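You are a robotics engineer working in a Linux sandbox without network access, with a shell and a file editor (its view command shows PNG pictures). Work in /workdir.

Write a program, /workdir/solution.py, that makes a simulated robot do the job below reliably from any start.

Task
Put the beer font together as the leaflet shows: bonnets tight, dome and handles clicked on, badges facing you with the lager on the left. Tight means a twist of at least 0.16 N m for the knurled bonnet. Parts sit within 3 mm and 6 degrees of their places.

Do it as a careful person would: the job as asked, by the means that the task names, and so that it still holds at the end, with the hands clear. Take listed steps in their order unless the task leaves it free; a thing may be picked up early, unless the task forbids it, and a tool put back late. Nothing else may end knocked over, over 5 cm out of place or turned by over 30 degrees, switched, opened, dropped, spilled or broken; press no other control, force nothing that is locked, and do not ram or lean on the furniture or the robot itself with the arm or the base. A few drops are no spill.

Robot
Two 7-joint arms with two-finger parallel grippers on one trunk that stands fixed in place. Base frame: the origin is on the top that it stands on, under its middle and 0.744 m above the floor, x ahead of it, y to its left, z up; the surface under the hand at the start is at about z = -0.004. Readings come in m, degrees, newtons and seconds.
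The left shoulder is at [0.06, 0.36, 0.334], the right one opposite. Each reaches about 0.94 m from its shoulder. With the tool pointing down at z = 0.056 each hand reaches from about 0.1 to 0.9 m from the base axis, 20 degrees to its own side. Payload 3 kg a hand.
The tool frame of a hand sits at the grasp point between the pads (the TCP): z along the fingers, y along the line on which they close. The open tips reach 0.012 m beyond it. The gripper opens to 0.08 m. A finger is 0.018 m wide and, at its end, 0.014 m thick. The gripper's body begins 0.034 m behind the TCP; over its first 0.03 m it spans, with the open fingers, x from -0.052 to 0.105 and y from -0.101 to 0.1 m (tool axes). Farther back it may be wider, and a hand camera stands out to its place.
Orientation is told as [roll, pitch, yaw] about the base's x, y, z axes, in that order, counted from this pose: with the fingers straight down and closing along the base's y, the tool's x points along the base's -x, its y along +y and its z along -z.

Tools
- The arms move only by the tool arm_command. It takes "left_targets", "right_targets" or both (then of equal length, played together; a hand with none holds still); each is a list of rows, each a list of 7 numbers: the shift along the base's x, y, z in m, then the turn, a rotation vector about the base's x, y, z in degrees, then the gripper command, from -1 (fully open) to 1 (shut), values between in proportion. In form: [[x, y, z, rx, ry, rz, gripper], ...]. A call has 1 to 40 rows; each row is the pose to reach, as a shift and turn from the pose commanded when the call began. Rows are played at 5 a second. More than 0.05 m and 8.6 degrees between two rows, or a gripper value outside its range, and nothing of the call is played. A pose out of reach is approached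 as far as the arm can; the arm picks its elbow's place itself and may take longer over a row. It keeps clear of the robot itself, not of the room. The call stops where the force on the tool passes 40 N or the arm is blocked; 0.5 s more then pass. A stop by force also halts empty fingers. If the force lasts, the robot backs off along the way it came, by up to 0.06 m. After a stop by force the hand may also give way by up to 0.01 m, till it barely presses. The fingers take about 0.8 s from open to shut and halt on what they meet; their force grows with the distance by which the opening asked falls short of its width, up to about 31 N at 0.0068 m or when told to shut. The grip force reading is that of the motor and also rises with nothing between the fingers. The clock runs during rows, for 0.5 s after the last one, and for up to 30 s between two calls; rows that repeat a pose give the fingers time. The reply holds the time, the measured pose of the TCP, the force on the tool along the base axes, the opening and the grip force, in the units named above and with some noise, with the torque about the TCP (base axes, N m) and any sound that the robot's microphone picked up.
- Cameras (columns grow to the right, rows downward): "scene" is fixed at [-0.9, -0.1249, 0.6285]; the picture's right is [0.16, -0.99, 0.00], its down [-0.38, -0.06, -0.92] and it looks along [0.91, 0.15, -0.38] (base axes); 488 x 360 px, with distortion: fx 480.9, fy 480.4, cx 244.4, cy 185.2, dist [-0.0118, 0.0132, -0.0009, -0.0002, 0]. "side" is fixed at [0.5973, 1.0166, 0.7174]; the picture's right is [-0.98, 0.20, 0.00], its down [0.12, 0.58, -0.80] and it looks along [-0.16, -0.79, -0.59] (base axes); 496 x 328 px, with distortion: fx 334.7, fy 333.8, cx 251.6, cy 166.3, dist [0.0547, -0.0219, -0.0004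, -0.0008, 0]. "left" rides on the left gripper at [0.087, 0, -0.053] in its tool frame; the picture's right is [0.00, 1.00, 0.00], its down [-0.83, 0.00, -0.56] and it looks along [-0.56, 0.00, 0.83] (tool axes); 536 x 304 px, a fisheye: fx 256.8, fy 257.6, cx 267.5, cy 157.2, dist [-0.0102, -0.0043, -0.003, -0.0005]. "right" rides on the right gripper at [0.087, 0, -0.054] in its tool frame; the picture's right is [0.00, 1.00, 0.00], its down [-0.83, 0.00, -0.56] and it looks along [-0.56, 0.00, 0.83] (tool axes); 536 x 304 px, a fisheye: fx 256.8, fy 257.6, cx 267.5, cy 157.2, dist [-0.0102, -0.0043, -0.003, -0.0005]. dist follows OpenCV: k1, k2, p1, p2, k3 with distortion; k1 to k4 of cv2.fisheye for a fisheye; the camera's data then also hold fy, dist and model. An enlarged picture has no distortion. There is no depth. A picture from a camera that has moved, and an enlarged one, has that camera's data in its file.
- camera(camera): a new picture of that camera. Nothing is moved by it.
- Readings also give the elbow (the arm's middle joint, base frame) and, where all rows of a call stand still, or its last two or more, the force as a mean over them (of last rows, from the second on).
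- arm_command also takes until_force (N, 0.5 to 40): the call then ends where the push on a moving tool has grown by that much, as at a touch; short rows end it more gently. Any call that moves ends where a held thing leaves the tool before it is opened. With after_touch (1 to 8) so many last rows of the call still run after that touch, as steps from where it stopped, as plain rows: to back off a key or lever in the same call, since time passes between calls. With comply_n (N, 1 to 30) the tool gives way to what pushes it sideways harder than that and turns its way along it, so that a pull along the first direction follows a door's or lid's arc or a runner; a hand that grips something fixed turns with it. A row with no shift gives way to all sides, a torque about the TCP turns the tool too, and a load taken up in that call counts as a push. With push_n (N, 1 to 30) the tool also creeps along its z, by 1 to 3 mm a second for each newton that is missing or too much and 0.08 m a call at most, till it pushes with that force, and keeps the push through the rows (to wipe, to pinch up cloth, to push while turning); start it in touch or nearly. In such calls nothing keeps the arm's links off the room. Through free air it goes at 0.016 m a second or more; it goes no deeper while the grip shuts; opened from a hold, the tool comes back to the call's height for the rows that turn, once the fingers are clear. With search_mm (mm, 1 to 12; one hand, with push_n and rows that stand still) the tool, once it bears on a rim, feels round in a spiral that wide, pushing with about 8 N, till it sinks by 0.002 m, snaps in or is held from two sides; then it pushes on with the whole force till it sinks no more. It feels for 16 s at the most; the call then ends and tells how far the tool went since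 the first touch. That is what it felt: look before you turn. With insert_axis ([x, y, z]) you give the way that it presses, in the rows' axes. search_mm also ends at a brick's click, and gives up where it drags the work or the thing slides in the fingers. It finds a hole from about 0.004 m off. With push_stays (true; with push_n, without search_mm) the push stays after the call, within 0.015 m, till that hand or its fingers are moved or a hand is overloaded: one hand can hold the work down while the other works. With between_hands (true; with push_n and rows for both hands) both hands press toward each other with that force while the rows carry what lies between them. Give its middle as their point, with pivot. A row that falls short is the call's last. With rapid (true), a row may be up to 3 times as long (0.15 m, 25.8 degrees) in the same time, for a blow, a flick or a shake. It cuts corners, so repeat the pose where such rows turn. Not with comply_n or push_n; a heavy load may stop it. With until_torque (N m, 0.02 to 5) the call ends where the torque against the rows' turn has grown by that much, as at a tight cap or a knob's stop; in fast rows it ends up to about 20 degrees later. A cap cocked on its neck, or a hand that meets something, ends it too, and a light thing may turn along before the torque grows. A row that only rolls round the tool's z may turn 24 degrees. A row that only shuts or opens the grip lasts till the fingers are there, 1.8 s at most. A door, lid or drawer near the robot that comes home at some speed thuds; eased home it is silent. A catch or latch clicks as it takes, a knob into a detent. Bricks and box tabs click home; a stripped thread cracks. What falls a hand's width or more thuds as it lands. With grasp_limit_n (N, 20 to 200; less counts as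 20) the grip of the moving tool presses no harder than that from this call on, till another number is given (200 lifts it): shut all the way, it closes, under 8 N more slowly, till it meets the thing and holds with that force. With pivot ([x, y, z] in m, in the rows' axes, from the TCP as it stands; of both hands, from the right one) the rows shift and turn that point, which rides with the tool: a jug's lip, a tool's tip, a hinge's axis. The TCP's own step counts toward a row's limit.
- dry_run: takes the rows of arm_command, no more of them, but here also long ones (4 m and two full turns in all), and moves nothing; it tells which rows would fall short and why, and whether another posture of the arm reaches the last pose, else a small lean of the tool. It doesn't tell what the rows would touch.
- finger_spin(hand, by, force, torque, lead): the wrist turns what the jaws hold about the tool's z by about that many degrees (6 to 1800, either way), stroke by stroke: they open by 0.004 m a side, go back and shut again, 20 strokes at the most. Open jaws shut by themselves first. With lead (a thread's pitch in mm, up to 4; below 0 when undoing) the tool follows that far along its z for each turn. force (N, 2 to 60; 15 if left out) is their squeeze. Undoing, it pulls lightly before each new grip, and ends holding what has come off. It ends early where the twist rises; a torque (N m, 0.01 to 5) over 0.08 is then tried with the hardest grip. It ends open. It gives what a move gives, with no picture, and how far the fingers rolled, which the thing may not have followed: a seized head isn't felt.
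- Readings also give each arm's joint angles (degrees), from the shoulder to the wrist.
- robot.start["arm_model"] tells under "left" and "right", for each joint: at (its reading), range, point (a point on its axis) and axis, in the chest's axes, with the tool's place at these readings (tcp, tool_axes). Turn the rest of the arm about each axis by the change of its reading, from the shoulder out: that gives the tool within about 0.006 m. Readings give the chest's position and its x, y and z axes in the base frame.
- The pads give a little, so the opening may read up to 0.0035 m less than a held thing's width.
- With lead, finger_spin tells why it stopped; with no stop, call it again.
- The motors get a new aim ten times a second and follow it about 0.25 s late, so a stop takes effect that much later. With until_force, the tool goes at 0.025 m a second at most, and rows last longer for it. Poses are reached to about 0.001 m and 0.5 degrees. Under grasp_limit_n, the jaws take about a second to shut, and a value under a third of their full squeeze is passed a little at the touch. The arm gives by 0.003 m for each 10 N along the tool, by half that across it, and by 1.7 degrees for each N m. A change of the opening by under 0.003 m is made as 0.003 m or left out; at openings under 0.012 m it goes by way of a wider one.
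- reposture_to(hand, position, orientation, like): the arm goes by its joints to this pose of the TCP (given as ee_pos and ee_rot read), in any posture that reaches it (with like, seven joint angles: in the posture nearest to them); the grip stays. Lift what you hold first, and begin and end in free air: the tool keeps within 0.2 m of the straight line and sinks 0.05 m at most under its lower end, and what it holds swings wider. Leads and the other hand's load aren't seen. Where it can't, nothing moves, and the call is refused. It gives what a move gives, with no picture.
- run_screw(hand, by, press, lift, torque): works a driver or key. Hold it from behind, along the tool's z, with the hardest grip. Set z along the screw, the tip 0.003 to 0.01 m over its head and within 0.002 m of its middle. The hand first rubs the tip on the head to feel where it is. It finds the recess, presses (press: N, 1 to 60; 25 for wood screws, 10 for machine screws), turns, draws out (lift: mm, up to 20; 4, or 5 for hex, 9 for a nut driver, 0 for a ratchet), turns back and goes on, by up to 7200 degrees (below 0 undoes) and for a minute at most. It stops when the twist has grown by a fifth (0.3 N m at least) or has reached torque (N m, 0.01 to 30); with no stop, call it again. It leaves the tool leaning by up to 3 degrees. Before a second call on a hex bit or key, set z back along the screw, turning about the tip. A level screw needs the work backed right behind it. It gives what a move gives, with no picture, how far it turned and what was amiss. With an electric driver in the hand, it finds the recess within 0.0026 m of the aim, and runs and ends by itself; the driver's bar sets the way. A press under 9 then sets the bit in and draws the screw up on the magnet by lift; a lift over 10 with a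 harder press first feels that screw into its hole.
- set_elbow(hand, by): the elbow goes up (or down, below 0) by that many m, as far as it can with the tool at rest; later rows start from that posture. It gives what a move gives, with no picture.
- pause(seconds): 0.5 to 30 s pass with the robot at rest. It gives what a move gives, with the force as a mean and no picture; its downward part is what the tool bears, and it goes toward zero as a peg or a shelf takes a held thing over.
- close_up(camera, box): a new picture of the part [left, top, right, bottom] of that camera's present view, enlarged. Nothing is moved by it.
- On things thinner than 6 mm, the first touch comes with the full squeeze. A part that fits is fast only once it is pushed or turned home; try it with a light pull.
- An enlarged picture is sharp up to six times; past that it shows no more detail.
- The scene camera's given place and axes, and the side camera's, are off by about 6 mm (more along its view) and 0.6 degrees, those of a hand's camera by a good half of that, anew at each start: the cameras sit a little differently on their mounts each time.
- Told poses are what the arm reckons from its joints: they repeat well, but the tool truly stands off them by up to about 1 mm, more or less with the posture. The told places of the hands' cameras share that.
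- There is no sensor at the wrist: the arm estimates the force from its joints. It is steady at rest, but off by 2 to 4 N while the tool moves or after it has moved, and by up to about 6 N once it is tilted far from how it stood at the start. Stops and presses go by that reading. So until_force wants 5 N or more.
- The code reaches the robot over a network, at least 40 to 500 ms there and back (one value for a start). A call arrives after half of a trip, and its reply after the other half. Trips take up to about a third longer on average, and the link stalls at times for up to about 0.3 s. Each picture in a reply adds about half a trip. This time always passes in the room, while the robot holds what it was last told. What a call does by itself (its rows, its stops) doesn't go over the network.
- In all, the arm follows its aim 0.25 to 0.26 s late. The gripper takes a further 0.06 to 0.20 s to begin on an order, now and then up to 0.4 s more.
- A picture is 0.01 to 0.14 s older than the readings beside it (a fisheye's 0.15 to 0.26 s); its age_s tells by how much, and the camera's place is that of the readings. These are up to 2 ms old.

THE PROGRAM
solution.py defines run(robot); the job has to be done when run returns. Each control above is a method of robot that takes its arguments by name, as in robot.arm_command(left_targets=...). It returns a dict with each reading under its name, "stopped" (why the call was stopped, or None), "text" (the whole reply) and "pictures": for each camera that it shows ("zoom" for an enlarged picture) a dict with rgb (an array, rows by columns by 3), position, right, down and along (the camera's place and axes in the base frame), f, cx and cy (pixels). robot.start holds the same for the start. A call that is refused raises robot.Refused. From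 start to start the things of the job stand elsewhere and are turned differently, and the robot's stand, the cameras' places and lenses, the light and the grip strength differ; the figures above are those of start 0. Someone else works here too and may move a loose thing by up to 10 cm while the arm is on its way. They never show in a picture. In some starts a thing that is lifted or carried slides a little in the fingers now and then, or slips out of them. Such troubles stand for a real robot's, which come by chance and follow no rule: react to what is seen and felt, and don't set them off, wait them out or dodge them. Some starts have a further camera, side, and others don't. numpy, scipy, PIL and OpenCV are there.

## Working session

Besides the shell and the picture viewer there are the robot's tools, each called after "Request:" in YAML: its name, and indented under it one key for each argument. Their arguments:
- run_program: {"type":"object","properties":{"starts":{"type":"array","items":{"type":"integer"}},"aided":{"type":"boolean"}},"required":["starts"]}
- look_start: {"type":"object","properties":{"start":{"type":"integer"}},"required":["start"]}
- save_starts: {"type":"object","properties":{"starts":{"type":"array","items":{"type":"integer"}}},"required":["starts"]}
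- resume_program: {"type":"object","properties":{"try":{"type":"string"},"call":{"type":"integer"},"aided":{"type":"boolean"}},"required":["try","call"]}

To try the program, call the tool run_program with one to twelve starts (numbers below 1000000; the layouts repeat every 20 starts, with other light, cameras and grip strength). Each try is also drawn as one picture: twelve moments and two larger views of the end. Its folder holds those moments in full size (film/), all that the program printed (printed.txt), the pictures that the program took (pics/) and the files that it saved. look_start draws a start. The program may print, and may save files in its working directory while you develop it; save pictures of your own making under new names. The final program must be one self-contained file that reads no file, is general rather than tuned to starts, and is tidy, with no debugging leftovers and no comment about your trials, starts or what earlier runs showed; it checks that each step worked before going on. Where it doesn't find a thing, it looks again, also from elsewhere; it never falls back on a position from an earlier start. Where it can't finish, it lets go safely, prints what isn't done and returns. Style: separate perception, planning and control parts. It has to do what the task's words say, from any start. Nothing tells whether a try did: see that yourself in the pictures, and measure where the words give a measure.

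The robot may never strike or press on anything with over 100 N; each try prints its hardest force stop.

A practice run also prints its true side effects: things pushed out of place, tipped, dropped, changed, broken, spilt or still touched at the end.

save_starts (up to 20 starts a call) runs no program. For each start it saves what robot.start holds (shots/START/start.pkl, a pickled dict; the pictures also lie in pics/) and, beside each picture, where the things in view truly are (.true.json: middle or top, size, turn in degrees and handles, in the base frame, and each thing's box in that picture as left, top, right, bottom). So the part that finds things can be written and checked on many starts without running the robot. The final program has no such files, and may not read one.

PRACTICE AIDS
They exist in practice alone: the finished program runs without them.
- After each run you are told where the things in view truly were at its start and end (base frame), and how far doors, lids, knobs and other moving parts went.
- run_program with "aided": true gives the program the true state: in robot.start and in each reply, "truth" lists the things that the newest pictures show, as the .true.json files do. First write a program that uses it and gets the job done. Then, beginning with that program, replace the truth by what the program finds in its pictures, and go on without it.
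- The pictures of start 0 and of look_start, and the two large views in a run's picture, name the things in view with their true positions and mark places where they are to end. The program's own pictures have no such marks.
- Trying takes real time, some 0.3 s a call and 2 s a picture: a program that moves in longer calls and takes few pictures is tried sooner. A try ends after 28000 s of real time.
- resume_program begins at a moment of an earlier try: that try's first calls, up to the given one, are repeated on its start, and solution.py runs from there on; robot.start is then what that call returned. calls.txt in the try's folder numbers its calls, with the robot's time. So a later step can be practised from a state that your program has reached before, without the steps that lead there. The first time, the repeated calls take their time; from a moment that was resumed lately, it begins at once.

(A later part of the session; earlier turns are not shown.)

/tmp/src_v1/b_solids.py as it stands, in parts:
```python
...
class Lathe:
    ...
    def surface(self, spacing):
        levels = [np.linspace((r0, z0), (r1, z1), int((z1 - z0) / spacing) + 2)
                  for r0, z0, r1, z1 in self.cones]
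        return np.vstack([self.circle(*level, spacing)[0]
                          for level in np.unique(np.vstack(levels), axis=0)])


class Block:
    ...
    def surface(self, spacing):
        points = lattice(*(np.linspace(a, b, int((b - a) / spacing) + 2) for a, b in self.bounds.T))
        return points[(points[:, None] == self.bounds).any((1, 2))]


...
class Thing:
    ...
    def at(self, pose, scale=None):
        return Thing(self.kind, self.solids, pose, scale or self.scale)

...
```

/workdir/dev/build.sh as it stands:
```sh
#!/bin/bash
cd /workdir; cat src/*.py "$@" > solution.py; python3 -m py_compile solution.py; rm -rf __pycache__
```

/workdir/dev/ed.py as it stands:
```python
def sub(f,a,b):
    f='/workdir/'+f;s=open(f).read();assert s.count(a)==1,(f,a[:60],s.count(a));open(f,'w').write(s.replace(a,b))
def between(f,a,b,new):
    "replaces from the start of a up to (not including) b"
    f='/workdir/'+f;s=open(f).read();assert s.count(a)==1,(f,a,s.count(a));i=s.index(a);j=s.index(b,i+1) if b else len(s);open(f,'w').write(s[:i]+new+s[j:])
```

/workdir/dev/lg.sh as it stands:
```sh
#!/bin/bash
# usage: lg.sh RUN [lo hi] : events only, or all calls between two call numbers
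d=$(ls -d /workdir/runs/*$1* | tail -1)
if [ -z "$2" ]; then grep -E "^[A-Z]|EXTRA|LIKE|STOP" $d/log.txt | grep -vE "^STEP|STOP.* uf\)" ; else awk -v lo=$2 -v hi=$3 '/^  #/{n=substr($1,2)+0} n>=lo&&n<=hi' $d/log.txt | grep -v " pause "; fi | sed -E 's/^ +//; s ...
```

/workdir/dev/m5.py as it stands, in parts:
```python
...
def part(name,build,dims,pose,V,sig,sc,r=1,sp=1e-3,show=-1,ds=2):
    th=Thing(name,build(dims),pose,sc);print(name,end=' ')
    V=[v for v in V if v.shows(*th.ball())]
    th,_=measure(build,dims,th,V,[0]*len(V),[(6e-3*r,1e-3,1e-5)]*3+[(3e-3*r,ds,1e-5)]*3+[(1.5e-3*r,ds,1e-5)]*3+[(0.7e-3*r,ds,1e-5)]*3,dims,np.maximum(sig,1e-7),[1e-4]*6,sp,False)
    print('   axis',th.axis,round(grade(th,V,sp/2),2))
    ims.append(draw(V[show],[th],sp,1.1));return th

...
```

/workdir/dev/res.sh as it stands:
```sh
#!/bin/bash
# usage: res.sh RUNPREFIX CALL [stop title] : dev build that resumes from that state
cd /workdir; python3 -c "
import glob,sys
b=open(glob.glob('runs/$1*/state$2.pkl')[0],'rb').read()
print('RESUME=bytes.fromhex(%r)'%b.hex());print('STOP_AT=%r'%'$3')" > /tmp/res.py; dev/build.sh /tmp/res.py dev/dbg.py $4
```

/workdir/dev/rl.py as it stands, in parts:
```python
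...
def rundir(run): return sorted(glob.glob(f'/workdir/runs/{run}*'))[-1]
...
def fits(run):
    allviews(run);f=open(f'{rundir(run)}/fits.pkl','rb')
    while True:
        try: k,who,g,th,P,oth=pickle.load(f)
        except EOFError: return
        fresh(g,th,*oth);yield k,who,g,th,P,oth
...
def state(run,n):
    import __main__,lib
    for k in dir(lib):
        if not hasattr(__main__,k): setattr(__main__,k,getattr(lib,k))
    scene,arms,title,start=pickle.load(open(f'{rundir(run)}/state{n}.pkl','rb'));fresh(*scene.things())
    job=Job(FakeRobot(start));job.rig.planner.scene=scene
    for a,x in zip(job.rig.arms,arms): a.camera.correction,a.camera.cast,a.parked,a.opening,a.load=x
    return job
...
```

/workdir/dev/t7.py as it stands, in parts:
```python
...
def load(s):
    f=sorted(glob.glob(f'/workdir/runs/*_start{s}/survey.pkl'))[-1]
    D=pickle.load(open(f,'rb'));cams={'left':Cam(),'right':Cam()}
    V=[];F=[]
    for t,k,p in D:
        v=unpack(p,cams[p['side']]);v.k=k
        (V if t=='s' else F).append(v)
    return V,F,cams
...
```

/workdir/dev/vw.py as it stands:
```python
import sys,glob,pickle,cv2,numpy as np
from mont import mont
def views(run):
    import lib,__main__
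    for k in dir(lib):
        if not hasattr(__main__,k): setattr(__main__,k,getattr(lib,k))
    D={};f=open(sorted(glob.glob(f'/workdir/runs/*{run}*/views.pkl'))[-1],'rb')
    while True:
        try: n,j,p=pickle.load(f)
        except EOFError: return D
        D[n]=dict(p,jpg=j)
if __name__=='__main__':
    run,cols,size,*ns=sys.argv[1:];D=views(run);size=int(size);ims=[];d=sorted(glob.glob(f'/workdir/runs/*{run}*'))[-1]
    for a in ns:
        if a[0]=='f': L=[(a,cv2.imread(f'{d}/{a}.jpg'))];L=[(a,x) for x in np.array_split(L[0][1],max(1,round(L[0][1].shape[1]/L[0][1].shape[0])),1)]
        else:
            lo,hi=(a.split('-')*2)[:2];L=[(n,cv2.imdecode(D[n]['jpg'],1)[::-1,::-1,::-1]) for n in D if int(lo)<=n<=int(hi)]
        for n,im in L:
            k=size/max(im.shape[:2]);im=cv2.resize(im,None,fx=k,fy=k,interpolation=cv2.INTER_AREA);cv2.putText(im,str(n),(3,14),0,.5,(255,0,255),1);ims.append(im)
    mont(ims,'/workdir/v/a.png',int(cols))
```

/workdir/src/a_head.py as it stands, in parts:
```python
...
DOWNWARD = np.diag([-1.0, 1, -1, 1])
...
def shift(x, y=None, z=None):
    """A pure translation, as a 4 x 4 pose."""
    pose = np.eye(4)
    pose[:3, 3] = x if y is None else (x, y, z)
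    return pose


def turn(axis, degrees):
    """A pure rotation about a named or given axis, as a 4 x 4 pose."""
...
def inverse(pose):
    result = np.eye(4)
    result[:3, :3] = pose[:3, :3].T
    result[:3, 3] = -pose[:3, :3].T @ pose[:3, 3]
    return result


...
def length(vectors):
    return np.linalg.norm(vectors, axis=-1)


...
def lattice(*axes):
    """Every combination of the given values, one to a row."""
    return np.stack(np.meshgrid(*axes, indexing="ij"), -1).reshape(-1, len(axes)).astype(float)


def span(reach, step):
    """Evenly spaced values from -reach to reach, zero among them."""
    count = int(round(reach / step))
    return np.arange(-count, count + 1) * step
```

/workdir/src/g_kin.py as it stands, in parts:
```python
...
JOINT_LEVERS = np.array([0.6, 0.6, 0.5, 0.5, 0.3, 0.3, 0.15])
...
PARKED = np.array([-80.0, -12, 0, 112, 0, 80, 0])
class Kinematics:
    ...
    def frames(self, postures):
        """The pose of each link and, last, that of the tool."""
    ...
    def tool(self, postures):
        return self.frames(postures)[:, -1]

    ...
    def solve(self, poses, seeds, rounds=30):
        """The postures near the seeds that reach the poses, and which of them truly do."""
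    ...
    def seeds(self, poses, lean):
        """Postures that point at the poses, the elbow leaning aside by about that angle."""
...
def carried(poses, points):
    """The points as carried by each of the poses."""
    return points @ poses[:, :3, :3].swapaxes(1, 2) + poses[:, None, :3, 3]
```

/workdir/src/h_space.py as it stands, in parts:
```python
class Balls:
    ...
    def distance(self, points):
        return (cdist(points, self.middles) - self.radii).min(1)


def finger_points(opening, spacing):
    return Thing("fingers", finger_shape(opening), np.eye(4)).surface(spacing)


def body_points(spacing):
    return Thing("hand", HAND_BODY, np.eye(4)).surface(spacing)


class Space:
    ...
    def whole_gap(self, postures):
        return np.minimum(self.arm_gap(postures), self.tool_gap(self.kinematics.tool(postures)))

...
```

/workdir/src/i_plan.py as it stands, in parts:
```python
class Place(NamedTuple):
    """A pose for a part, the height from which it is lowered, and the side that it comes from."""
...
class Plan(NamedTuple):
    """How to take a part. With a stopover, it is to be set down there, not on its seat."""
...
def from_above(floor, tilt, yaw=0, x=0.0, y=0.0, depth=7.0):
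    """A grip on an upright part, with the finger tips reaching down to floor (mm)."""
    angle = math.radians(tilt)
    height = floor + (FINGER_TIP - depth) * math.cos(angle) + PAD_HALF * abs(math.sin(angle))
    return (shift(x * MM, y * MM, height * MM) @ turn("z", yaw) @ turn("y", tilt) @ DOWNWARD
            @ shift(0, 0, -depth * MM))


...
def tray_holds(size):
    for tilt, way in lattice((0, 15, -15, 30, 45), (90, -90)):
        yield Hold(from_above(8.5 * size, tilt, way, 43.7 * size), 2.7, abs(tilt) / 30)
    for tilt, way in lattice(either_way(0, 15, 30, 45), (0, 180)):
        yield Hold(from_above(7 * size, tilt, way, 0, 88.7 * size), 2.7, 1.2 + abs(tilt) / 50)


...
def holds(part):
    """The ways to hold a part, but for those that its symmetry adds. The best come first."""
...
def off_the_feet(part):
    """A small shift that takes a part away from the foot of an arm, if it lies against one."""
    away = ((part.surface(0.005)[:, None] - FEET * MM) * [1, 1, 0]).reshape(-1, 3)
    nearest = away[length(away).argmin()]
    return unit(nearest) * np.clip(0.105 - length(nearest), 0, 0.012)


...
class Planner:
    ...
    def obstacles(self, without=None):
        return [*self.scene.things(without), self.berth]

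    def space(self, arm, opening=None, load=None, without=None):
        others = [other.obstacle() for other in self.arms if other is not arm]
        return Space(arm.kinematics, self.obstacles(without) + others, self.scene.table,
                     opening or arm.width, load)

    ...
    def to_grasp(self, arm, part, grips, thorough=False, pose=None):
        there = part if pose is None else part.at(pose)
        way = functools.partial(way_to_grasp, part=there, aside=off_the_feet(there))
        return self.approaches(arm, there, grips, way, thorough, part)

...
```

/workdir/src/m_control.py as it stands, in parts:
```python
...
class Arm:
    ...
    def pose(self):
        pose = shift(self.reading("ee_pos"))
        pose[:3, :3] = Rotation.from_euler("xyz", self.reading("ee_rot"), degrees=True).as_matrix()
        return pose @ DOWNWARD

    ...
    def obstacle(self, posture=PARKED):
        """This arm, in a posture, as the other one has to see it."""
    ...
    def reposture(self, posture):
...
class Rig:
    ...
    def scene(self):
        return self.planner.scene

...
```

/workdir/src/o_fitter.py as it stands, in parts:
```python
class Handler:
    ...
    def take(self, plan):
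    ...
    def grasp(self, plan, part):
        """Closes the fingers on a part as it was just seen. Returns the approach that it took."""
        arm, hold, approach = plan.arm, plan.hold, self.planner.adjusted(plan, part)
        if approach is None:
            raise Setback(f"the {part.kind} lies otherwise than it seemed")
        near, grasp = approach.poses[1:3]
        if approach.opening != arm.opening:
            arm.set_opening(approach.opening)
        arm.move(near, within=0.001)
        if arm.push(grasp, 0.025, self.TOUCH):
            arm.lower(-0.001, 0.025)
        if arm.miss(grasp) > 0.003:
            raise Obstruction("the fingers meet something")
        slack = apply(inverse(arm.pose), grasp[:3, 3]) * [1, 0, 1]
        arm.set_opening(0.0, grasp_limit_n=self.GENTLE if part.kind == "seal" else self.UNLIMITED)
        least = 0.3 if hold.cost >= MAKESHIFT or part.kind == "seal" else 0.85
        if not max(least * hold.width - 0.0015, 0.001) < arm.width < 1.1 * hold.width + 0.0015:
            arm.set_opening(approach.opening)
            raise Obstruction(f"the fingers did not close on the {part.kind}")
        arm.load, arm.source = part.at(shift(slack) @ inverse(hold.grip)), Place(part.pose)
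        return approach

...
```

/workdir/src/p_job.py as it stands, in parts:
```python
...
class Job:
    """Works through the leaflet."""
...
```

View /workdir/v/a.png

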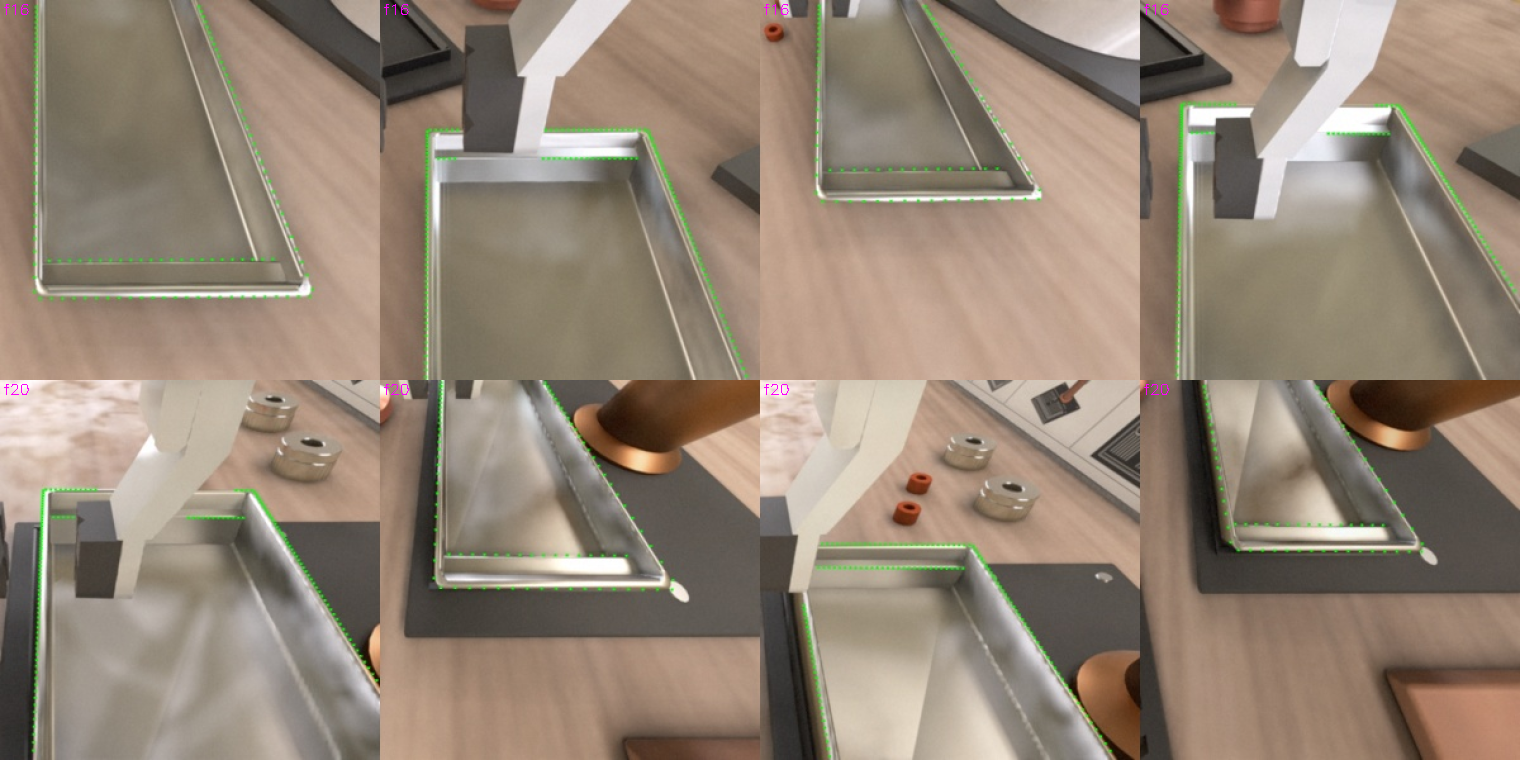

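```bash
cd /workdir/dev && cat why.py | head -40; W=150 ./lg.sh 020 310 336; ls ../runs/020_start12 | grep -E "scene|state" | tr '\n' ' '; grep -h REFUSED ../runs/*/log.txt | sed -E 's/.*\] //' | sort | uniq -c
```

```text
from t11 import *
def why(P,arm,ways,width,without=None):
    out={};sp=P.space(arm,without=without);F=finger_points(width+.004,.005);B=body_points(.014)
    for w in ways:
        r=None
        for nm,pts,least,idx in (('F',F,.0008,(2,1,3)),('B',B,.004,(2,0,1,3,4))):
            for i in idx:
                q=apply(w[i],pts)
                if r is None and sp.gap(q[None])[0]<=least:
                    r=f'{nm}{i}:'+min([(o.distance(q).min(),getattr(o,'kind','arm')) for o,_,_ in sp.obstacles]+[(q[:,2].min()-sp.table,'table')])[1]
        if r is None: r='ok' if np.isfinite(sp.reach(w[None],True)[1][0]) else 'arm'
        out[r]=out.get(r,0)+1
    return out
if __name__=='__main__':
  for a in sys.argv[1:]:
    s,title=a.split(':');s=int(s);S,P=setup(s)
    for st in leaflet_steps():
        ps=[p for p in S.loose if p.kind==st.kind]
        if title in st.title: break
        if ps: S.loose.remove(ps[0]);S.fitted+=[ps[0].at(S.font.frame(*st.seat))]*(st.seat[2]>100)
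    print(s,st.title,'font',S.font.origin,round(heading(S.font.pose[:3,0])),S.font.scale,[(p.ball()[0],S.font.drawn(p.ball()[0]).round(),p.axis.round(2)) for p in ps])
    H=holds(ps[0])
    def agg(rs):
        o={}
        for r in rs:
            for k,v in r.items(): o[k]=o.get(k,0)+v
        return dict(sorted(o.items(),key=lambda kv:-kv[1]))
    for arm in P.arms:
        for p in ps:
            if any(np.isfinite(x.cost) for a2 in P.arms for x in P.to_grasp(a2,p,H)): print('  fine');continue
            print('  ',arm.side[0],'grasp',agg(why(P,arm,np.array([way_to_grasp(g,p,True) for g in tool_poses(p,h) if g[2,2]<0 and abs(g[2,1])<.55]),h.width,p) for h in H))
#312 l 1x[-0.3,-0.4,0.9] [155.8,-176.1,43.7] F [-0.1,0.3,-1.7] w 31.5 0.1  
#313 l 8x[-16.2,-4.5,-31.8] uf=7 [139.4,-180.2,12.5] F [1.8,1.9,-0.5] w 31.5 0.0  
#314 l 3x[0.0,0.0,0.0] grasp_limit_n=200 [139.4,-180.3,12.6] F [1.6,2.2,0.5] w 16.5 31.3  
#315 l 4x[4.6,6.1,35.0] [144.1,-174.3,47.8] F [0.3,0.7,-1.9] w 16.5 30.6  
#316 l 5x[18.0,5.0,35.4] [162.2,-169.6,83.1] F [0.1,-0.1,-2.8] w 16.5 30.8  
FIT22 check_load grid [0. 0.13 0.14] [0. 0.18 -0.46] s0.998 g0.39>0.53 m0.53
LOAD T[0. 0.3 -0.3] tilt 0/0
REFUSED reposture_to left [161. -8. -70. 149. 94. 13. 116.] [0.07 -0.11 0.19] it found no way there; nothing moved
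#320 repos l [109.5,-152.6,158.0] F [2.0,0.4,-1.3] w 16.5 30.8 [87,9,-4,140,68,27,70]  
REFUSED reposture_to left [69. 14. 21. 136. 138. -15. 81.] [0.13 -0.06 0.12] it found no way there; nothing moved
#321 repos l [101.5,-72.9,458.0] F [0.3,-1.5,-2.5] w 16.5 31.0 [74,-33,1,138,32,62,109]  
REFUSED reposture_to left [156. 11. -66. 152. 128. -12. 106.] [0.2 0.03 0.14] it found no way there; nothing moved
SETBACK the left arm finds no way
FIT23 check_load grid [-0.03 0.14 0.12] [0.31 0.16 0.4] s0.996 g0.30>0.55 m0.55
LOAD T[0.6 -0.2 0.] tilt 4/4
#325 repos l [120.3,-106.7,245.6] F [1.9,-1.3,-0.4] w 16.5 30.9 [77,-6,-2,142,42,48,68]  
#326 repos l [140.5,-176.9,81.3] F [3.3,14.8,0.0] w 16.9 30.6 [82,26,-6,125,50,40,50]  
#327 l 4x[-0.9,-3.8,-38.6] uf=12 [140.7,-183.0,52.4] F [3.0,2.5,-2.6] w 16.5 30.9  STOP row 4 (left uf) 
SETBACK stopped in row 4 (left hand): the force on the tool changed by as much as was asked; the commanded pose now lies on the row's line,as far alon
scene136.pkl scene150.pkl scene162.pkl scene176.pkl scene193.pkl scene206.pkl scene224.pkl scene255.pkl scene297.pkl scene67.pkl scene85.pkl scene98.pkl state297.pkl state67.pkl      49 it found no way there; nothing moved
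```

```bash
cd /workdir/dev && python3 - <<'EOF'
from ed import *
sub('src/i_plan.py','from_above(7 * size, tilt, way, 0, 88.7 * size), 2.7,','from_above(6 * size, tilt, way, 0, 85.4 * size), 9.3,')
sub('src/o_fitter.py','''        arm.load, arm.source = part.at(shift(slack) @ inverse(hold.grip)), Place(part.pose)
''','''        arm.load = part.at(shift(slack) @ inverse(hold.grip))
        arm.source = Place(shift(off_the_feet(part)) @ part.pose)
''')
EOF
cat > x4.py <<'EOF'

def features(job,arm,a,b):
    K=arm.kinematics;P=np.linspace(a,b,int(length((b-a)*JOINT_LEVERS)/0.8)+3);F=K.frames(P);T=F[:,-1]
    balls=K.balls(F);r=K.radii;link=K.ball_link;S=job.rig.scene
    G={'L':carried(T,arm.load.surface(0.015)) if arm.load else None,'H':carried(T,np.vstack([finger_points(arm.width,.015),body_points(.02)]))}
    out={}
    obs=[(t.kind,t) for t in job.rig.planner.obstacles() if t.kind!='beyond']+[('other',o.obstacle(o.posture)) for o in job.rig.arms if o is not arm]
    for n,pts in G.items():
        if pts is None: continue
        out[n+'table']=pts[...,2].min()-S.table
        for k,t in obs: out[n+k]=min(out.get(n+k,9),t.distance(pts.reshape(-1,3)).min())
        for l in range(5): out[f'{n}link{l}']=min((length(pts-balls[:,i,None])-r[i]).min() for i in np.flatnonzero(link==l))
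    m=link>=2
    out['Atable']=(balls[:,m,2]-r[m]).min()-S.table
    for k,t in obs: out['A'+k]=min(out.get('A'+k,9),(t.distance(balls[:,m].reshape(-1,3)).reshape(len(P),-1)-r[m]).min())
    for l in range(2): out[f'Alink{l}']=min((length(balls[:,link>=4]-balls[:,i,None])-r[i]-r[link>=4]).min() for i in np.flatnonzero(link==l))
    tr=T[:,:3,3];sink=tr[[0,-1],2].min()-tr[:,2].min();dev=length(tr-np.linspace(tr[0],tr[-1],len(tr))).max()
    return out,sink,dev
def do(self,step):
    rig=self.rig;P=rig.planner;rng=np.random.default_rng(1)
    arm=rig.arms[0];part=[p for p in rig.scene.loose if p.kind=='tray'][0]
    H=[h for h in holds(part) if h.width<0.005];A=P.to_grasp(arm,part,H,True);i=np.argmin([a.cost+h.cost for a,h in zip(A,H)])
    self.fitter.take(Plan(part,arm,H[i],A[i]));K=arm.kinematics;data=[];t0=time.time()
    while len(data)<220 and time.time()-t0<1500:
        a=arm.posture;sp=P.space(arm,load=arm.load)
        n=150;pos=np.clip(arm.pose[:3,3]+rng.normal(0,.12,(n,3)),(0.05,-.3,.035),(.6,.6,.3))
        poses=np.array([shift(p)@turn('z',rng.uniform(0,360))@turn('y',rng.uniform(-25,45))@DOWNWARD for p in pos])
        Q,ok=K.solve(poses,a+rng.normal(0,20,(n,7))*0.8+0.2*(K.seeds(poses,0)-a));Q=Q[ok]
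        if not len(Q): continue
        g=sp.whole_gap(Q);Q=Q[(g>0.004)&((g<0.039)|(rng.random(len(g))<.05))]
        for b in Q[:8]:
            if sp.whole_gap(np.linspace(a,b,60)[2:]).min()<0.003: continue
            f,sink,dev=features(self,arm,a,b)
            if sink>.035 or dev>.16: continue
            try: ok=arm.reposture(b)
            except Setback: ok='stop'
            data.append((ok,a,b,arm.posture,f,sink,dev,arm.readings['time']));pickle.dump((data,arm.load.pose),open('probe.pkl','wb'));break
    raise SystemExit
_i0=_install
def _install(S):
    _i0(S);Job.do=do
EOF
cd .. && dev/res.sh 020 67 "" dev/x4.py
```

```text
(no output)
```

Request:
resume_program:
  try: "020_start12"
  call: 67

```text
start 12: the program ran to its end; ended at 776 s after 240 calls; force stops 0; side effects: none; picture: runs/021_start12/film.png
truly, at the start (base frame, m): steel drip tray middle [0.215, 0.345, 0.005], turned 111.0 degrees; black drip grid middle [0.136, -0.182, 0.003], turned -75.0 degrees; red seat seal middle [0.35, 0.235, -0.003], turned 35.0 degrees; white piston middle [0.24, -0.322, 0.019], turned -102.0 degrees; yellow lager badge middle [0.302, -0.206, 0.035], turned -94.0 degrees; red seat seal middle [0.324, 0.19, -0.003], turned 62.0 degrees; white piston middle [0.579, -0.129, 0.019], turned 27.0 degrees; green cider badge middle [0.295, -0.315, 0.035], turned -94.0 degrees; knurled bonnet middle [0.403, 0.2, 0.0], turned 125.0 degrees; black tap handle middle [0.492, -0.11, 0.005], turned -165.0 degrees; knurled bonnet middle [0.413, 0.283, 0.0], turned 27.0 degrees; black tap handle middle [0.461, -0.27, 0.005], turned -106.0 degrees; copper dome cap middle [0.139, 0.053, 0.007], turned -138.0 degrees; pillar candle middle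 [0.899, -0.229, 0.158], turned 86.0 degrees; pillar candle middle [0.891, -0.358, 0.147], turned 86.0 degrees; font leaflet middle [0.583, 0.352, 0.115], turned -89.0 degrees
truly, at the end (base frame, m): steel drip tray middle [0.232, 0.18, 0.013], turned 97.0 degrees; black drip grid middle [0.136, -0.182, 0.003], turned -75.0 degrees; red seat seal middle [0.35, 0.235, -0.003], turned 35.0 degrees; white piston middle [0.24, -0.322, 0.019], turned -102.0 degrees; yellow lager badge middle [0.302, -0.206, 0.035], turned -94.0 degrees; red seat seal middle [0.324, 0.19, -0.003], turned 62.0 degrees; white piston middle [0.579, -0.129, 0.019], turned 27.0 degrees; green cider badge middle [0.295, -0.315, 0.035], turned -94.0 degrees; knurled bonnet middle [0.403, 0.2, 0.0], turned 125.0 degrees; black tap handle middle [0.492, -0.11, 0.005], turned -165.0 degrees; knurled bonnet middle [0.413, 0.283, 0.0], turned 27.0 degrees; black tap handle middle [0.461, -0.27, 0.005], turned -106.0 degrees; copper dome cap middle [0.139, 0.053, 0.007], turned -138.0 degrees; font leaflet middle [0.583, 0.352, 0.115], turned -89.0 degrees
```

```bash
cd /workdir/dev; cat > t13.py <<'EOF'
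from rl import *
import sys
data,lp=pickle.load(open(f'{rundir(sys.argv[1])}/probe.pkl','rb'))
print(len(data),sum(d[0] is False for d in data),sum(d[0]=='stop' for d in data))
acc=[d for d in data if d[0] is True]
lo={k:min(d[4][k] for d in acc) for k in acc[0][4]}
print('least accepted',{k:round(v*1e3) for k,v in lo.items() if v<.04})
print('max posture miss',sorted(round(np.abs(d[2]-d[3]).max()) for d in acc)[-12:])
for i,(ok,a,b,c,f,sink,dev,t) in enumerate(data):
    if ok is not True: print(i,ok,a.round().astype(int).tolist(),b.round().astype(int).tolist(),{k:round(v*1e3) for k,v in sorted(f.items(),key=lambda kv:kv[1])[:4] if v<.04},round(sink*1e3),round(dev*1e3))
EOF
python3 t13.py 021 | sed 's/, /,/g' | cut -c1-400 | head -50
```

```text
220 2 1
least accepted {'Ltable': 4,'Lfont': 0,'Lrack': 7,'Lstand': 5,'Lleaflet': 3,'Lgrid': 13,'Ldome': 8,'Llager badge': 24,'Lcider badge': 17,'Lseal': 34,'Lbonnet': 20,'Lhandle': 22,'Lberth': 5,'Lother': 8,'Llink0': 20,'Llink1': 29,'Htable': 28,'Hfont': 5,'Hstand': 4,'Hleaflet': 5,'Hgrid': 39,'Hdome': 38,'Hcider badge': 24,'Hberth': 20,'Hother': 5,'Hlink0': 19,'Hlink1': 22,'Hlink4': 10,'Afont': 9,'Asta
max posture miss [8,9,9,9,9,10,11,12,14,14,16,17]
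2 stop [40,-6,-18,153,-161,-29,-83] [15,1,-26,157,-160,-23,-99] {'Hlink4': 10,'Lfont': 20,'Lberth': 26,'Hfont': 27} 0 13
90 False [108,19,-58,107,26,77,30] [141,21,-72,113,16,63,100] {'Hother': 4,'Hlink4': 10,'Lfont': 10,'Lother': 31} 4 6
175 False [43,25,26,112,-32,16,-155] [57,43,18,80,-20,87,-11] {'Aother': 8,'Hother': 8,'Hlink4': 10,'Lcider badge': 17} 0 34
```

```bash
cd /workdir/dev && grep STOP ../runs/021_start12/log.txt | cut -c1-330; python3 t13.py 021 | sed -n 2p | cut -c380-; cat > t14.py <<'EOF'
from rl import *
exec(open('x4.py').read().split('def do(')[0])
job=state('020',67);arm=job.rig.arms[0];tr=[p for p in job.rig.scene.loose if p.kind=='tray'][0]
job.rig.arms[1].readings['right_joint angles']=PARKED
job.rig.scene.loose.remove(tr)
for k,who,g,th,P,oth in fits('020'):
    if k==4: L1=th.at(inverse(P[0]['hand'][0])@th.pose)
    if k==22: L2=th.at(inverse(P[0]['hand'][0])@th.pose)
def show(a,b):
    for x in (a,b):
        f,s,d=features(job,arm,np.array(x,float),np.array(b,float));print('  ' if x is b else b,{k:round(v*1e3) for k,v in sorted(f.items(),key=lambda kv:kv[1])[:5]},round(s*1e3),round(d*1e3))
arm.load=L1
a=[35,13,-35,149,135,-13,-20]
for b in ([82,45,-77,159,60,37,69],[52,24,-50,152,111,4,9],[67,34,-63,155,85,20,39],[90,33,-90,161,59,28,60]): show(a,b)
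job=state('020',297);arm=job.rig.arms[0];job.rig.arms[1].readings['right_joint angles']=PARKED;arm.load=L2
job.rig.scene.loose=[p for p in job.rig.scene.loose if p.kind!='grid']
show([87,9,-4,140,68,27,70],[69,14,21,136,138,-15,81]);show([74,-33,1,138,32,62,109],[156,11,-66,152,128,-12,106])
print(arm.kinematics.limits)
EOF
python3 t14.py | sed 's/, /,/g'
```

```text
  #23 t121/44 repos l  [285.9, 220.2, 166.2] F [1.6, -0.5, -1.7] w 0.0 24.4 [37, -5, -20, 153, -160, -29, -86] LIKE [  15.    1.  -26.  157. -160.  -23.  -99.] M [0.14, 0.29, -0.14] R [0.2, 11.8, 93.5] STOP ft hand): the held thing left the tool; the commanded pose is now the measured one EXTRA {'stopped (left hand)': 'the held 
 19, 'Hlink1': 22, 'Hlink4': 10, 'Afont': 9, 'Astand': 7, 'Aother': 12, 'Alink0': 18, 'Alink1': 25}
[82,45,-77,159,60,37,69] {'Ltable': 13,'Hlink4': 21,'Hleaflet': 42,'Htable': 50,'Lleaflet': 68} 20 45
   {'Hlink4': 22,'Hleaflet': 66,'Ltable': 70,'Htable': 79,'Lbonnet': 91} 0 0
[52,24,-50,152,111,4,9] {'Ltable': 20,'Hlink4': 21,'Hleaflet': 56,'Htable': 57,'Lleaflet': 71} 0 5
   {'Ltable': 20,'Hlink4': 40,'Hleaflet': 56,'Htable': 57,'Lleaflet': 71} 0 0
[67,34,-63,155,85,20,39] {'Ltable': 15,'Hlink4': 21,'Hleaflet': 37,'Htable': 52,'Lleaflet': 64} 0 20
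   {'Ltable': 20,'Hleaflet': 37,'Hlink4': 39,'Htable': 54,'Lleaflet': 65} 0 0
[90,33,-90,161,59,28,60] {'Hlink4': 21,'Ltable': 39,'Hleaflet': 56,'Htable': 76,'Lleaflet': 77} 9 37
   {'Hlink4': 28,'Hleaflet': 68,'Ltable': 87,'Lleaflet': 98,'Alink0': 99} 0 0
[69,14,21,136,138,-15,81] {'Hlink4': 15,'Hfont': 19,'Lstand': 27,'Hstand': 44,'Lberth': 45} 0 46
   {'Hlink4': 15,'Lstand': 30,'Hstand': 44,'Ltray': 59,'Astand': 61} 0 0
[156,11,-66,152,128,-12,106] {'Hlink4': 10,'Lfont': 23,'Hfont': 24,'Lstand': 37,'Astand': 46} 1 134
   {'Hlink4': 10,'Lfont': 23,'Hfont': 33,'Lstand': 45,'Astand': 46} 0 0
[[-161.  -96. -161.    9. -161.  -30. -206.]
 [ 161.   96.  161.  171.  161.  176.  116.]]
```

```bash
cd /workdir && sed -i 's/while len(data)<220 and/while len(data)<150 and arm.width>.001 and/' dev/x4.py && dev/res.sh 018_start11 67 "" dev/x4.py
```

```text
(no output)
```

Request:
resume_program:
  try: "018_start11"
  call: 67

```text
start 11: the program ran to its end; ended at 513 s after 169 calls; force stops 0; side effects: ft tray is still touched; picture: runs/022_start11/film.png
truly, at the start (base frame, m): steel drip tray middle [0.322, 0.384, 0.006], turned 15.0 degrees; black drip grid middle [0.122, 0.023, 0.004], turned -89.0 degrees; red seat seal middle [0.238, 0.218, -0.002], turned -157.0 degrees; white piston middle [0.237, -0.044, 0.018], turned -176.0 degrees; yellow lager badge middle [0.345, -0.121, 0.032], turned -96.0 degrees; red seat seal middle [0.553, 0.021, -0.002], turned 151.0 degrees; white piston middle [0.228, -0.218, 0.018], turned 27.0 degrees; green cider badge middle [0.336, -0.218, 0.032], turned -96.0 degrees; knurled bonnet middle [0.463, 0.284, 0.001], turned 175.0 degrees; black tap handle middle [0.483, -0.161, 0.005],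 turned 54.0 degrees; knurled bonnet middle [0.461, 0.42, 0.001], turned 83.0 degrees; black tap handle middle [0.453, -0.206, 0.005], turned 146.0 degrees; copper dome cap middle [0.371, 0.535, 0.008], turned 153.0 degrees; font leaflet middle [0.622, 0.357, 0.12], turned -98.0 degrees
truly, at the end (base frame, m): steel drip tray middle [0.311, -0.273, 0.218], turned 70.0 degrees; black drip grid middle [0.122, 0.023, 0.004], turned -89.0 degrees; red seat seal middle [0.238, 0.218, -0.002], turned -157.0 degrees; white piston middle [0.237, -0.044, 0.018], turned -176.0 degrees; yellow lager badge middle [0.345, -0.121, 0.032], turned -96.0 degrees; red seat seal middle [0.553, 0.021, -0.002], turned 151.0 degrees; white piston middle [0.228, -0.218, 0.018], turned 27.0 degrees; green cider badge middle [0.336, -0.218, 0.032], turned -96.0 degrees; knurled bonnet middle [0.463, 0.284, 0.001], turned 175.0 degrees; black tap handle middle [0.483, -0.161, 0.005], turned 54.0 degrees; knurled bonnet middle [0.461, 0.42, 0.001], turned 83.0 degrees; black tap handle middle [0.453, -0.206, 0.005], turned 146.0 degrees; copper dome cap middle [0.371, 0.535, 0.008], turned 153.0 degrees
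```

```bash
cd /workdir/dev; python3 t13.py 022 | sed "s/, /,/g; s/'//g" | cut -c1-420 | head -50
```

```text
150 19 0
least accepted {Ltable: 4,Lfont: 2,Lrack: 10,Lstand: 4,Lleaflet: 3,Ldome: 6,Llager badge: 32,Lcider badge: 9,Lseal: 9,Lbonnet: 6,Lpiston: 30,Lhandle: 17,Lberth: 14,Llink0: 31,Llink1: 38,Htable: 24,Hfont: 6,Hrack: 26,Hstand: 30,Hleaflet: 9,Hdome: 15,Hcider badge: 10,Hseal: 38,Hhandle: 29,Hberth: 8,Hother: 18,Hlink0: 17,Hlink4: 10,Afont: 8,Astand: 21,Aberth: 10,Aother: 13,Alink0: 19}
max posture miss [4,5,5,5,5,6,6,7,7,7,8,20]
3 False [-136,-33,67,172,52,52,-9] [-161,37,94,169,97,-22,22] {Ltable: 14,Lberth: 26,Hlink4: 30} 22 43
4 False [-136,-33,67,172,52,52,-9] [-75,8,0,171,76,10,-172] {Ltable: 6,Hlink4: 10,Lberth: 26,Htable: 27} 0 77
6 False [-136,-72,99,171,80,82,-53] [-150,3,74,167,-4,34,-176] {Ltable: 10,Hlink4: 10,Lberth: 12,Hberth: 17} 0 43
11 False [-18,-1,-43,168,25,28,-159] [-37,31,-40,148,-120,-30,-199] {Ltable: 6,Hlink4: 22,Htable: 27} 0 126
12 False [-18,-1,-43,168,25,28,-159] [16,-18,-65,171,-48,36,-5] {Hlink4: 10,Alink0: 29,Ltable: 33} 0 8
19 False [56,6,-65,161,26,33,-170] [110,-13,-128,157,-8,-2,-206] {Hlink4: 19,Lleaflet: 20,Lbonnet: 29} 0 31
21 False [52,16,-51,151,22,43,-192] [69,-36,-43,171,-72,71,-39] {Hlink4: 10,Lbonnet: 11,Hfont: 18,Alink0: 22} 0 54
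29 False [74,-34,-73,161,-86,56,-54] [24,34,-49,146,-109,-30,-163] {Ldome: 6,Hlink4: 10,Ltable: 16,Alink0: 23} 0 90
40 False [-53,15,24,171,50,-14,-3] [-26,16,14,154,135,-12,116] {Ldome: 6,Hlink4: 10,Ltable: 11,Htable: 28} 0 35
43 False [5,-7,-51,171,-41,2,21] [-8,16,-25,148,-61,20,-47] {Hlink4: 11,Ltable: 14,Ldome: 28} 0 12
53 False [-8,11,-12,170,-70,-2,-156] [-64,19,-17,152,-149,-11,-206] {Lstand: 13,Ltable: 17,Aberth: 18,Hlink4: 19} 0 57
56 False [-43,17,-42,170,-71,-15,-166] [-28,-22,-74,171,-49,42,10] {Hlink4: 10,Aberth: 10,Alink0: 16,Ltable: 16} 0 57
57 False [-43,17,-42,170,-71,-15,-166] [44,-36,-55,163,-33,82,9] {Hlink4: 10,Aberth: 10,Ltable: 16,Alink0: 21} 0 94
61 False [-48,16,16,159,-139,0,-78] [-26,-52,18,171,-161,-18,-3] {Hlink4: 10,Ltable: 10,Alink1: 25,Htable: 28} 0 27
62 False [-48,16,16,159,-139,0,-78] [-41,8,17,156,-116,-28,-146] {Hlink4: 10,Ltable: 10,Htable: 28,Lfont: 31} 0 8
89 False [74,8,-5,113,8,63,56] [130,41,-58,118,37,52,116] {Hlink4: 10,Astand: 19,Hberth: 35,Hother: 36} 6 60
116 False [83,-20,4,151,-23,35,58] [100,-28,-15,160,-68,25,-96] {Hlink4: 10,Hstand: 13,Astand: 34,Lstand: 36} 0 10
119 False [70,-10,12,134,25,65,58] [116,-6,-28,128,7,69,-144] {Hlink4: 10,Lstand: 27} 0 4
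124 False [54,0,28,123,20,90,28] [60,-19,25,152,14,46,-72] {Hlink4: 10,Astand: 18,Hstand: 32,Lstand: 37} 0 11
```

```bash
cd /workdir/dev && cat > t15.py <<'EOF'
from rl import *
job=state('018_start11',67);K=job.rig.arms[0].kinematics
for run in ('021','022'):
  data,lp=pickle.load(open(f'{rundir(run)}/probe.pkl','rb'))
  B=np.array([d[2] for d in data]);ok=np.array([d[0] is not False for d in data]);T=K.tool(B)
  print(run,'by j4',[(lo,int((~ok&(B[:,3]>=lo)&(B[:,3]<lo+10)).sum()),int(((B[:,3]>=lo)&(B[:,3]<lo+10)).sum())) for lo in range(110,180,10)])
  tilt=np.degrees(np.arccos(-T[:,2,2]))*np.sign(T[:,2,0])
  print(' by tilt',[(lo,int((~ok&(tilt>=lo)&(tilt<lo+10)).sum()),int(((tilt>=lo)&(tilt<lo+10)).sum())) for lo in range(-30,50,10)])
  z=T[:,2,3]*1e3
  print(' by z',[(lo,int((~ok&(z>=lo)&(z<lo+20)).sum()),int(((z>=lo)&(z<lo+20)).sum())) for lo in range(20,200,20)])
for i,(o,a,b,c,f,*_) in enumerate(data[:66]):
    if T[i,2,3]<.075 or not o: print(i,int(o),(K.tool(a)[0,2,3]*1e3).round(),(T[i,:3,3]*1e3).round(),round(tilt[i]),b.round().astype(int).tolist(),round(f['Ltable']*1e3))
EOF
python3 t15.py | sed 's/, /,/g; s/  */ /g'
```

```text
021 by j4 [(110,1,27),(120,0,23),(130,0,27),(140,0,30),(150,0,35),(160,0,36),(170,0,12)]
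 by tilt [(-30,0,10),(-20,0,37),(-10,1,44),(0,0,30),(10,0,32),(20,1,27),(30,0,27),(40,0,13)]
 by z [(20,0,4),(40,0,1),(60,0,3),(80,0,4),(100,0,13),(120,0,11),(140,0,8),(160,1,11),(180,0,3)]
022 by j4 [(110,1,10),(120,1,12),(130,0,12),(140,3,19),(150,6,23),(160,3,24),(170,5,16)]
 by tilt [(-30,1,10),(-20,1,17),(-10,3,28),(0,4,33),(10,4,17),(20,2,21),(30,2,17),(40,2,7)]
 by z [(20,4,21),(40,1,6),(60,2,14),(80,3,7),(100,1,10),(120,2,11),(140,0,9),(160,0,5),(180,2,8)]
1 1 127.0 [ 50. 600. 69.] 38 [-100,1,-7,169,57,43,14] 5
3 0 116.0 [155. 600. 85.] 18 [-161,37,94,169,97,-22,22] 14
4 0 116.0 [ 72. 600. 35.] -10 [-75,8,0,171,76,10,-172] 6
5 1 116.0 [117. 552. 72.] 19 [-135,-77,100,171,82,86,-53] 31
6 0 72.0 [128. 600. 65.] -22 [-150,3,74,167,-4,34,-176] 10
7 1 72.0 [191. 600. 35.] 6 [-140,-58,108,164,93,58,-43] 12
9 1 214.0 [146. 600. 43.] 9 [-12,9,-46,171,49,15,-12] 4
10 1 43.0 [205. 600. 74.] -18 [-22,-1,-39,167,25,28,-159] 10
11 0 74.0 [194. 600. 35.] 10 [-37,31,-40,148,-120,-30,-199] 6
12 0 74.0 [261. 531. 96.] 12 [16,-18,-65,171,-48,36,-5] 33
16 1 106.0 [338. 343. 54.] -19 [42,5,-35,167,-28,25,-201] 11
17 1 54.0 [343. 403. 66.] -3 [68,5,-63,171,56,9,-114] 12
19 0 80.0 [500. 455. 117.] 20 [110,-13,-128,157,-8,-2,-206] 42
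20 1 80.0 [398. 379. 71.] -22 [50,15,-50,151,21,43,-191] 25
21 0 71.0 [348. 307. 188.] 40 [69,-36,-43,171,-72,71,-39] 25
24 1 111.0 [455. 571. 61.] -2 [-1,19,-23,145,21,21,-203] 43
25 1 61.0 [350. 600. 35.] -6 [-22,17,-10,155,50,11,-125] 12
26 1 35.0 [387. 600. 35.] 2 [-7,20,-22,150,32,15,-26] 11
29 0 158.0 [376. 423. 35.] 3 [24,34,-49,146,-109,-30,-163] 16
31 1 208.0 [319. 600. 70.] -14 [40,-85,-99,148,-82,86,-112] 35
37 1 142.0 [366. 600. 37.] -7 [-33,17,-3,159,8,-3,3] 13
38 1 38.0 [342. 600. 64.] 13 [-8,14,-41,159,-63,-5,-91] 13
39 1 64.0 [264. 563. 35.] -6 [-53,15,23,171,48,-14,-1] 11
40 0 35.0 [294. 487. 53.] 5 [-26,16,14,154,135,-12,116] 11
41 1 35.0 [357. 432. 35.] 2 [-12,13,10,166,50,0,73] 11
43 0 117.0 [410. 600. 64.] 25 [-8,16,-25,148,-61,20,-47] 14
44 1 117.0 [310. 572. 35.] 9 [-10,14,-23,159,57,18,19] 7
50 1 201.0 [440. 274. 67.] 3 [6,10,4,157,-17,13,-83] 48
51 1 67.0 [368. 431. 46.] 1 [-12,9,-5,169,-18,2,-96] 30
52 1 46.0 [316. 374. 35.] -1 [-6,11,-15,170,-70,-3,-157] 20
53 0 36.0 [137. 594. 35.] 0 [-64,19,-17,152,-149,-11,-206] 17
54 1 36.0 [196. 600. 35.] -9 [-36,15,-35,162,-101,-2,-206] 7
55 1 35.0 [158. 600. 35.] 3 [-44,17,-41,170,-70,-15,-167] 7
56 0 36.0 [ 50. 600. 87.] 17 [-28,-22,-74,171,-49,42,10] 16
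57 0 36.0 [271. 419. 186.] 35 [44,-36,-55,163,-33,82,9] 16
58 1 36.0 [210. 551. 35.] 4 [-40,22,-23,151,-144,-15,-206] 15
59 1 35.0 [272. 541. 35.] 8 [-38,25,-17,145,-140,-21,-171] 8
60 1 35.0 [303. 423. 35.] 7 [-49,16,17,159,-139,0,-79] 7
61 0 35.0 [317. 396. 261.] 43 [-26,-52,18,171,-161,-18,-3] 10
62 0 35.0 [378. 323. 139.] 28 [-41,8,17,156,-116,-28,-146] 10
63 1 35.0 [353. 374. 35.] 7 [-22,13,6,162,-88,7,-42] 10
```

```bash
cd /workdir/dev && cat > t15.py <<'EOF'
from rl import *
job=state('018_start11',67);K=job.rig.arms[0].kinematics
data,lp=pickle.load(open(f'{rundir("022")}/probe.pkl','rb'));print(lp.round(3)[:3])
ok=np.array([d[0] is not False for d in data])
T=np.array([K.tool(np.linspace(d[1],d[2],25)) for d in data])
P=lattice(span(.2,.02),span(.2,.02),span(.2,.04))
Z=(np.einsum('ntc,pc->ntp',T[:,:,2,:3],P)+T[:,:,2,3:4]).min(1)-job.rig.scene.table
lo=Z[ok].min(0);ex=(Z[~ok]<lo)
left=np.ones(len(ex),bool)
for _ in range(3):
    i=ex[left].sum(0).argmax();print(P[i],lo[i].round(3),np.flatnonzero(~ok)[ex[:,i]]);left&=~ex[:,i]
tilt=np.degrees(np.arccos(-T[:,:,2,2]))
Lz=(T@lp)[:,:,2,2];lt=np.degrees(np.arccos(np.clip(Lz,-1,1)))
z=T[:,:,2,3]*1e3
for i in range(70):
    if z[i].min()<100: print(f"{i}{'' if ok[i] else ' NO'} z{z[i,0]:.0f}/{z[i].min():.0f}/{z[i,-1]:.0f} t{lt[i,0]:.0f}/{lt[i].max():.0f}/{lt[i,-1]:.0f} dt{data[i][7]-data[i-1][7]:.0f}",end='; ')
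EOF
python3 t15.py; grep -E "^  #" ../runs/022_start11/log.txt | awk '{for(i=1;i<=NF;i++) if($i=="F"){gsub(/[][,]/,"",$(i+1));gsub(/[][,]/,"",$(i+2));gsub(/[][,]/,"",$(i+3)); if($(i+1)^2+$(i+2)^2+$(i+3)^2>45) printf "%s %s %s %s; ",$1,$(i+1),$(i+2),$(i+3)}}'
```

```text
[[ 0.003 -1.     0.     0.   ]
 [-1.    -0.003 -0.005  0.043]
 [ 0.005 -0.    -1.     0.02 ]]
[ 0.2   0.06 -0.2 ] 0.182 [ 6 21]
[-0.16 -0.16  0.2 ] -0.184 [11]
[-0.2 -0.2 -0.2] 0.111 []
0 z87/87/127 t0/40/40 dt-411; 1 z127/69/69 t40/40/38 dt4; 2 z69/69/116 t38/38/15 dt3; 3 NO z116/63/85 t15/18/18 dt0; 4 NO z116/35/35 t15/21/10 dt0; 5 z116/72/72 t15/19/19 dt4; 6 NO z72/65/65 t19/32/22 dt0; 7 z72/35/35 t19/19/6 dt2; 8 z35/35/214 t6/37/37 dt3; 9 z214/43/43 t37/39/9 dt5; 10 z43/43/74 t9/18/18 dt5; 11 NO z74/35/35 t18/18/10 dt0; 12 NO z74/74/96 t18/18/12 dt0; 13 z74/74/99 t18/18/1 dt5; 14 z99/99/110 t1/16/16 dt4; 16 z106/54/54 t21/21/19 dt5; 17 z54/54/66 t19/19/3 dt4; 18 z67/67/80 t3/16/16 dt2; 19 NO z80/80/117 t16/20/20 dt0; 20 z80/71/71 t16/22/22 dt2; 21 NO z71/71/188 t22/40/40 dt0; 22 z71/71/165 t22/22/14 dt3; 24 z111/61/61 t11/11/2 dt2; 25 z61/35/35 t2/6/6 dt3; 26 z35/34/35 t6/6/2 dt3; 27 z35/35/242 t2/32/32 dt4; 29 NO z158/35/35 t29/33/3 dt0; 31 z208/70/70 t9/14/14 dt2; 32 z70/66/84 t14/21/21 dt2; 33 z84/84/153 t21/21/2 dt4; 37 z142/37/37 t26/26/7 dt4; 38 z38/38/64 t7/13/13 dt4; 39 z64/35/35 t13/13/6 dt4; 40 NO z35/35/53 t6/8/5 dt0; 41 z35/34/35 t6/6/2 dt4; 42 z35/35/117 t2/12/12 dt4; 43 NO z117/64/64 t12/25/25 dt0; 44 z117/35/35 t12/12/9 dt4; 45 z35/35/94 t9/27/27 dt2; 46 z94/94/300 t27/27/8 dt2; 50 z201/67/67 t24/24/3 dt2; 51 z67/46/46 t3/3/1 dt2; 52 z46/35/35 t1/2/1 dt2; 53 NO z36/35/35 t1/3/1 dt0; 54 z36/34/35 t1/9/9 dt4; 55 z35/34/35 t9/9/3 dt2; 56 NO z36/36/87 t3/17/17 dt0; 57 NO z36/36/186 t3/35/35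 dt0; 58 z36/35/35 t3/4/4 dt5; 59 z35/35/35 t4/8/8 dt2; 60 z35/32/35 t8/8/7 dt3; 61 NO z35/35/261 t7/43/43 dt0; 62 NO z35/35/139 t7/28/28 dt0; 63 z35/35/35 t7/7/7 dt3; 64 z35/35/148 t7/15/3 dt4; #21 -1.3 0.4 -6.8; #104 -5.1 2.7 -4.2; #121 -4.5 4.0 -4.0; #147 0.1 1.9 -7.2; 
```

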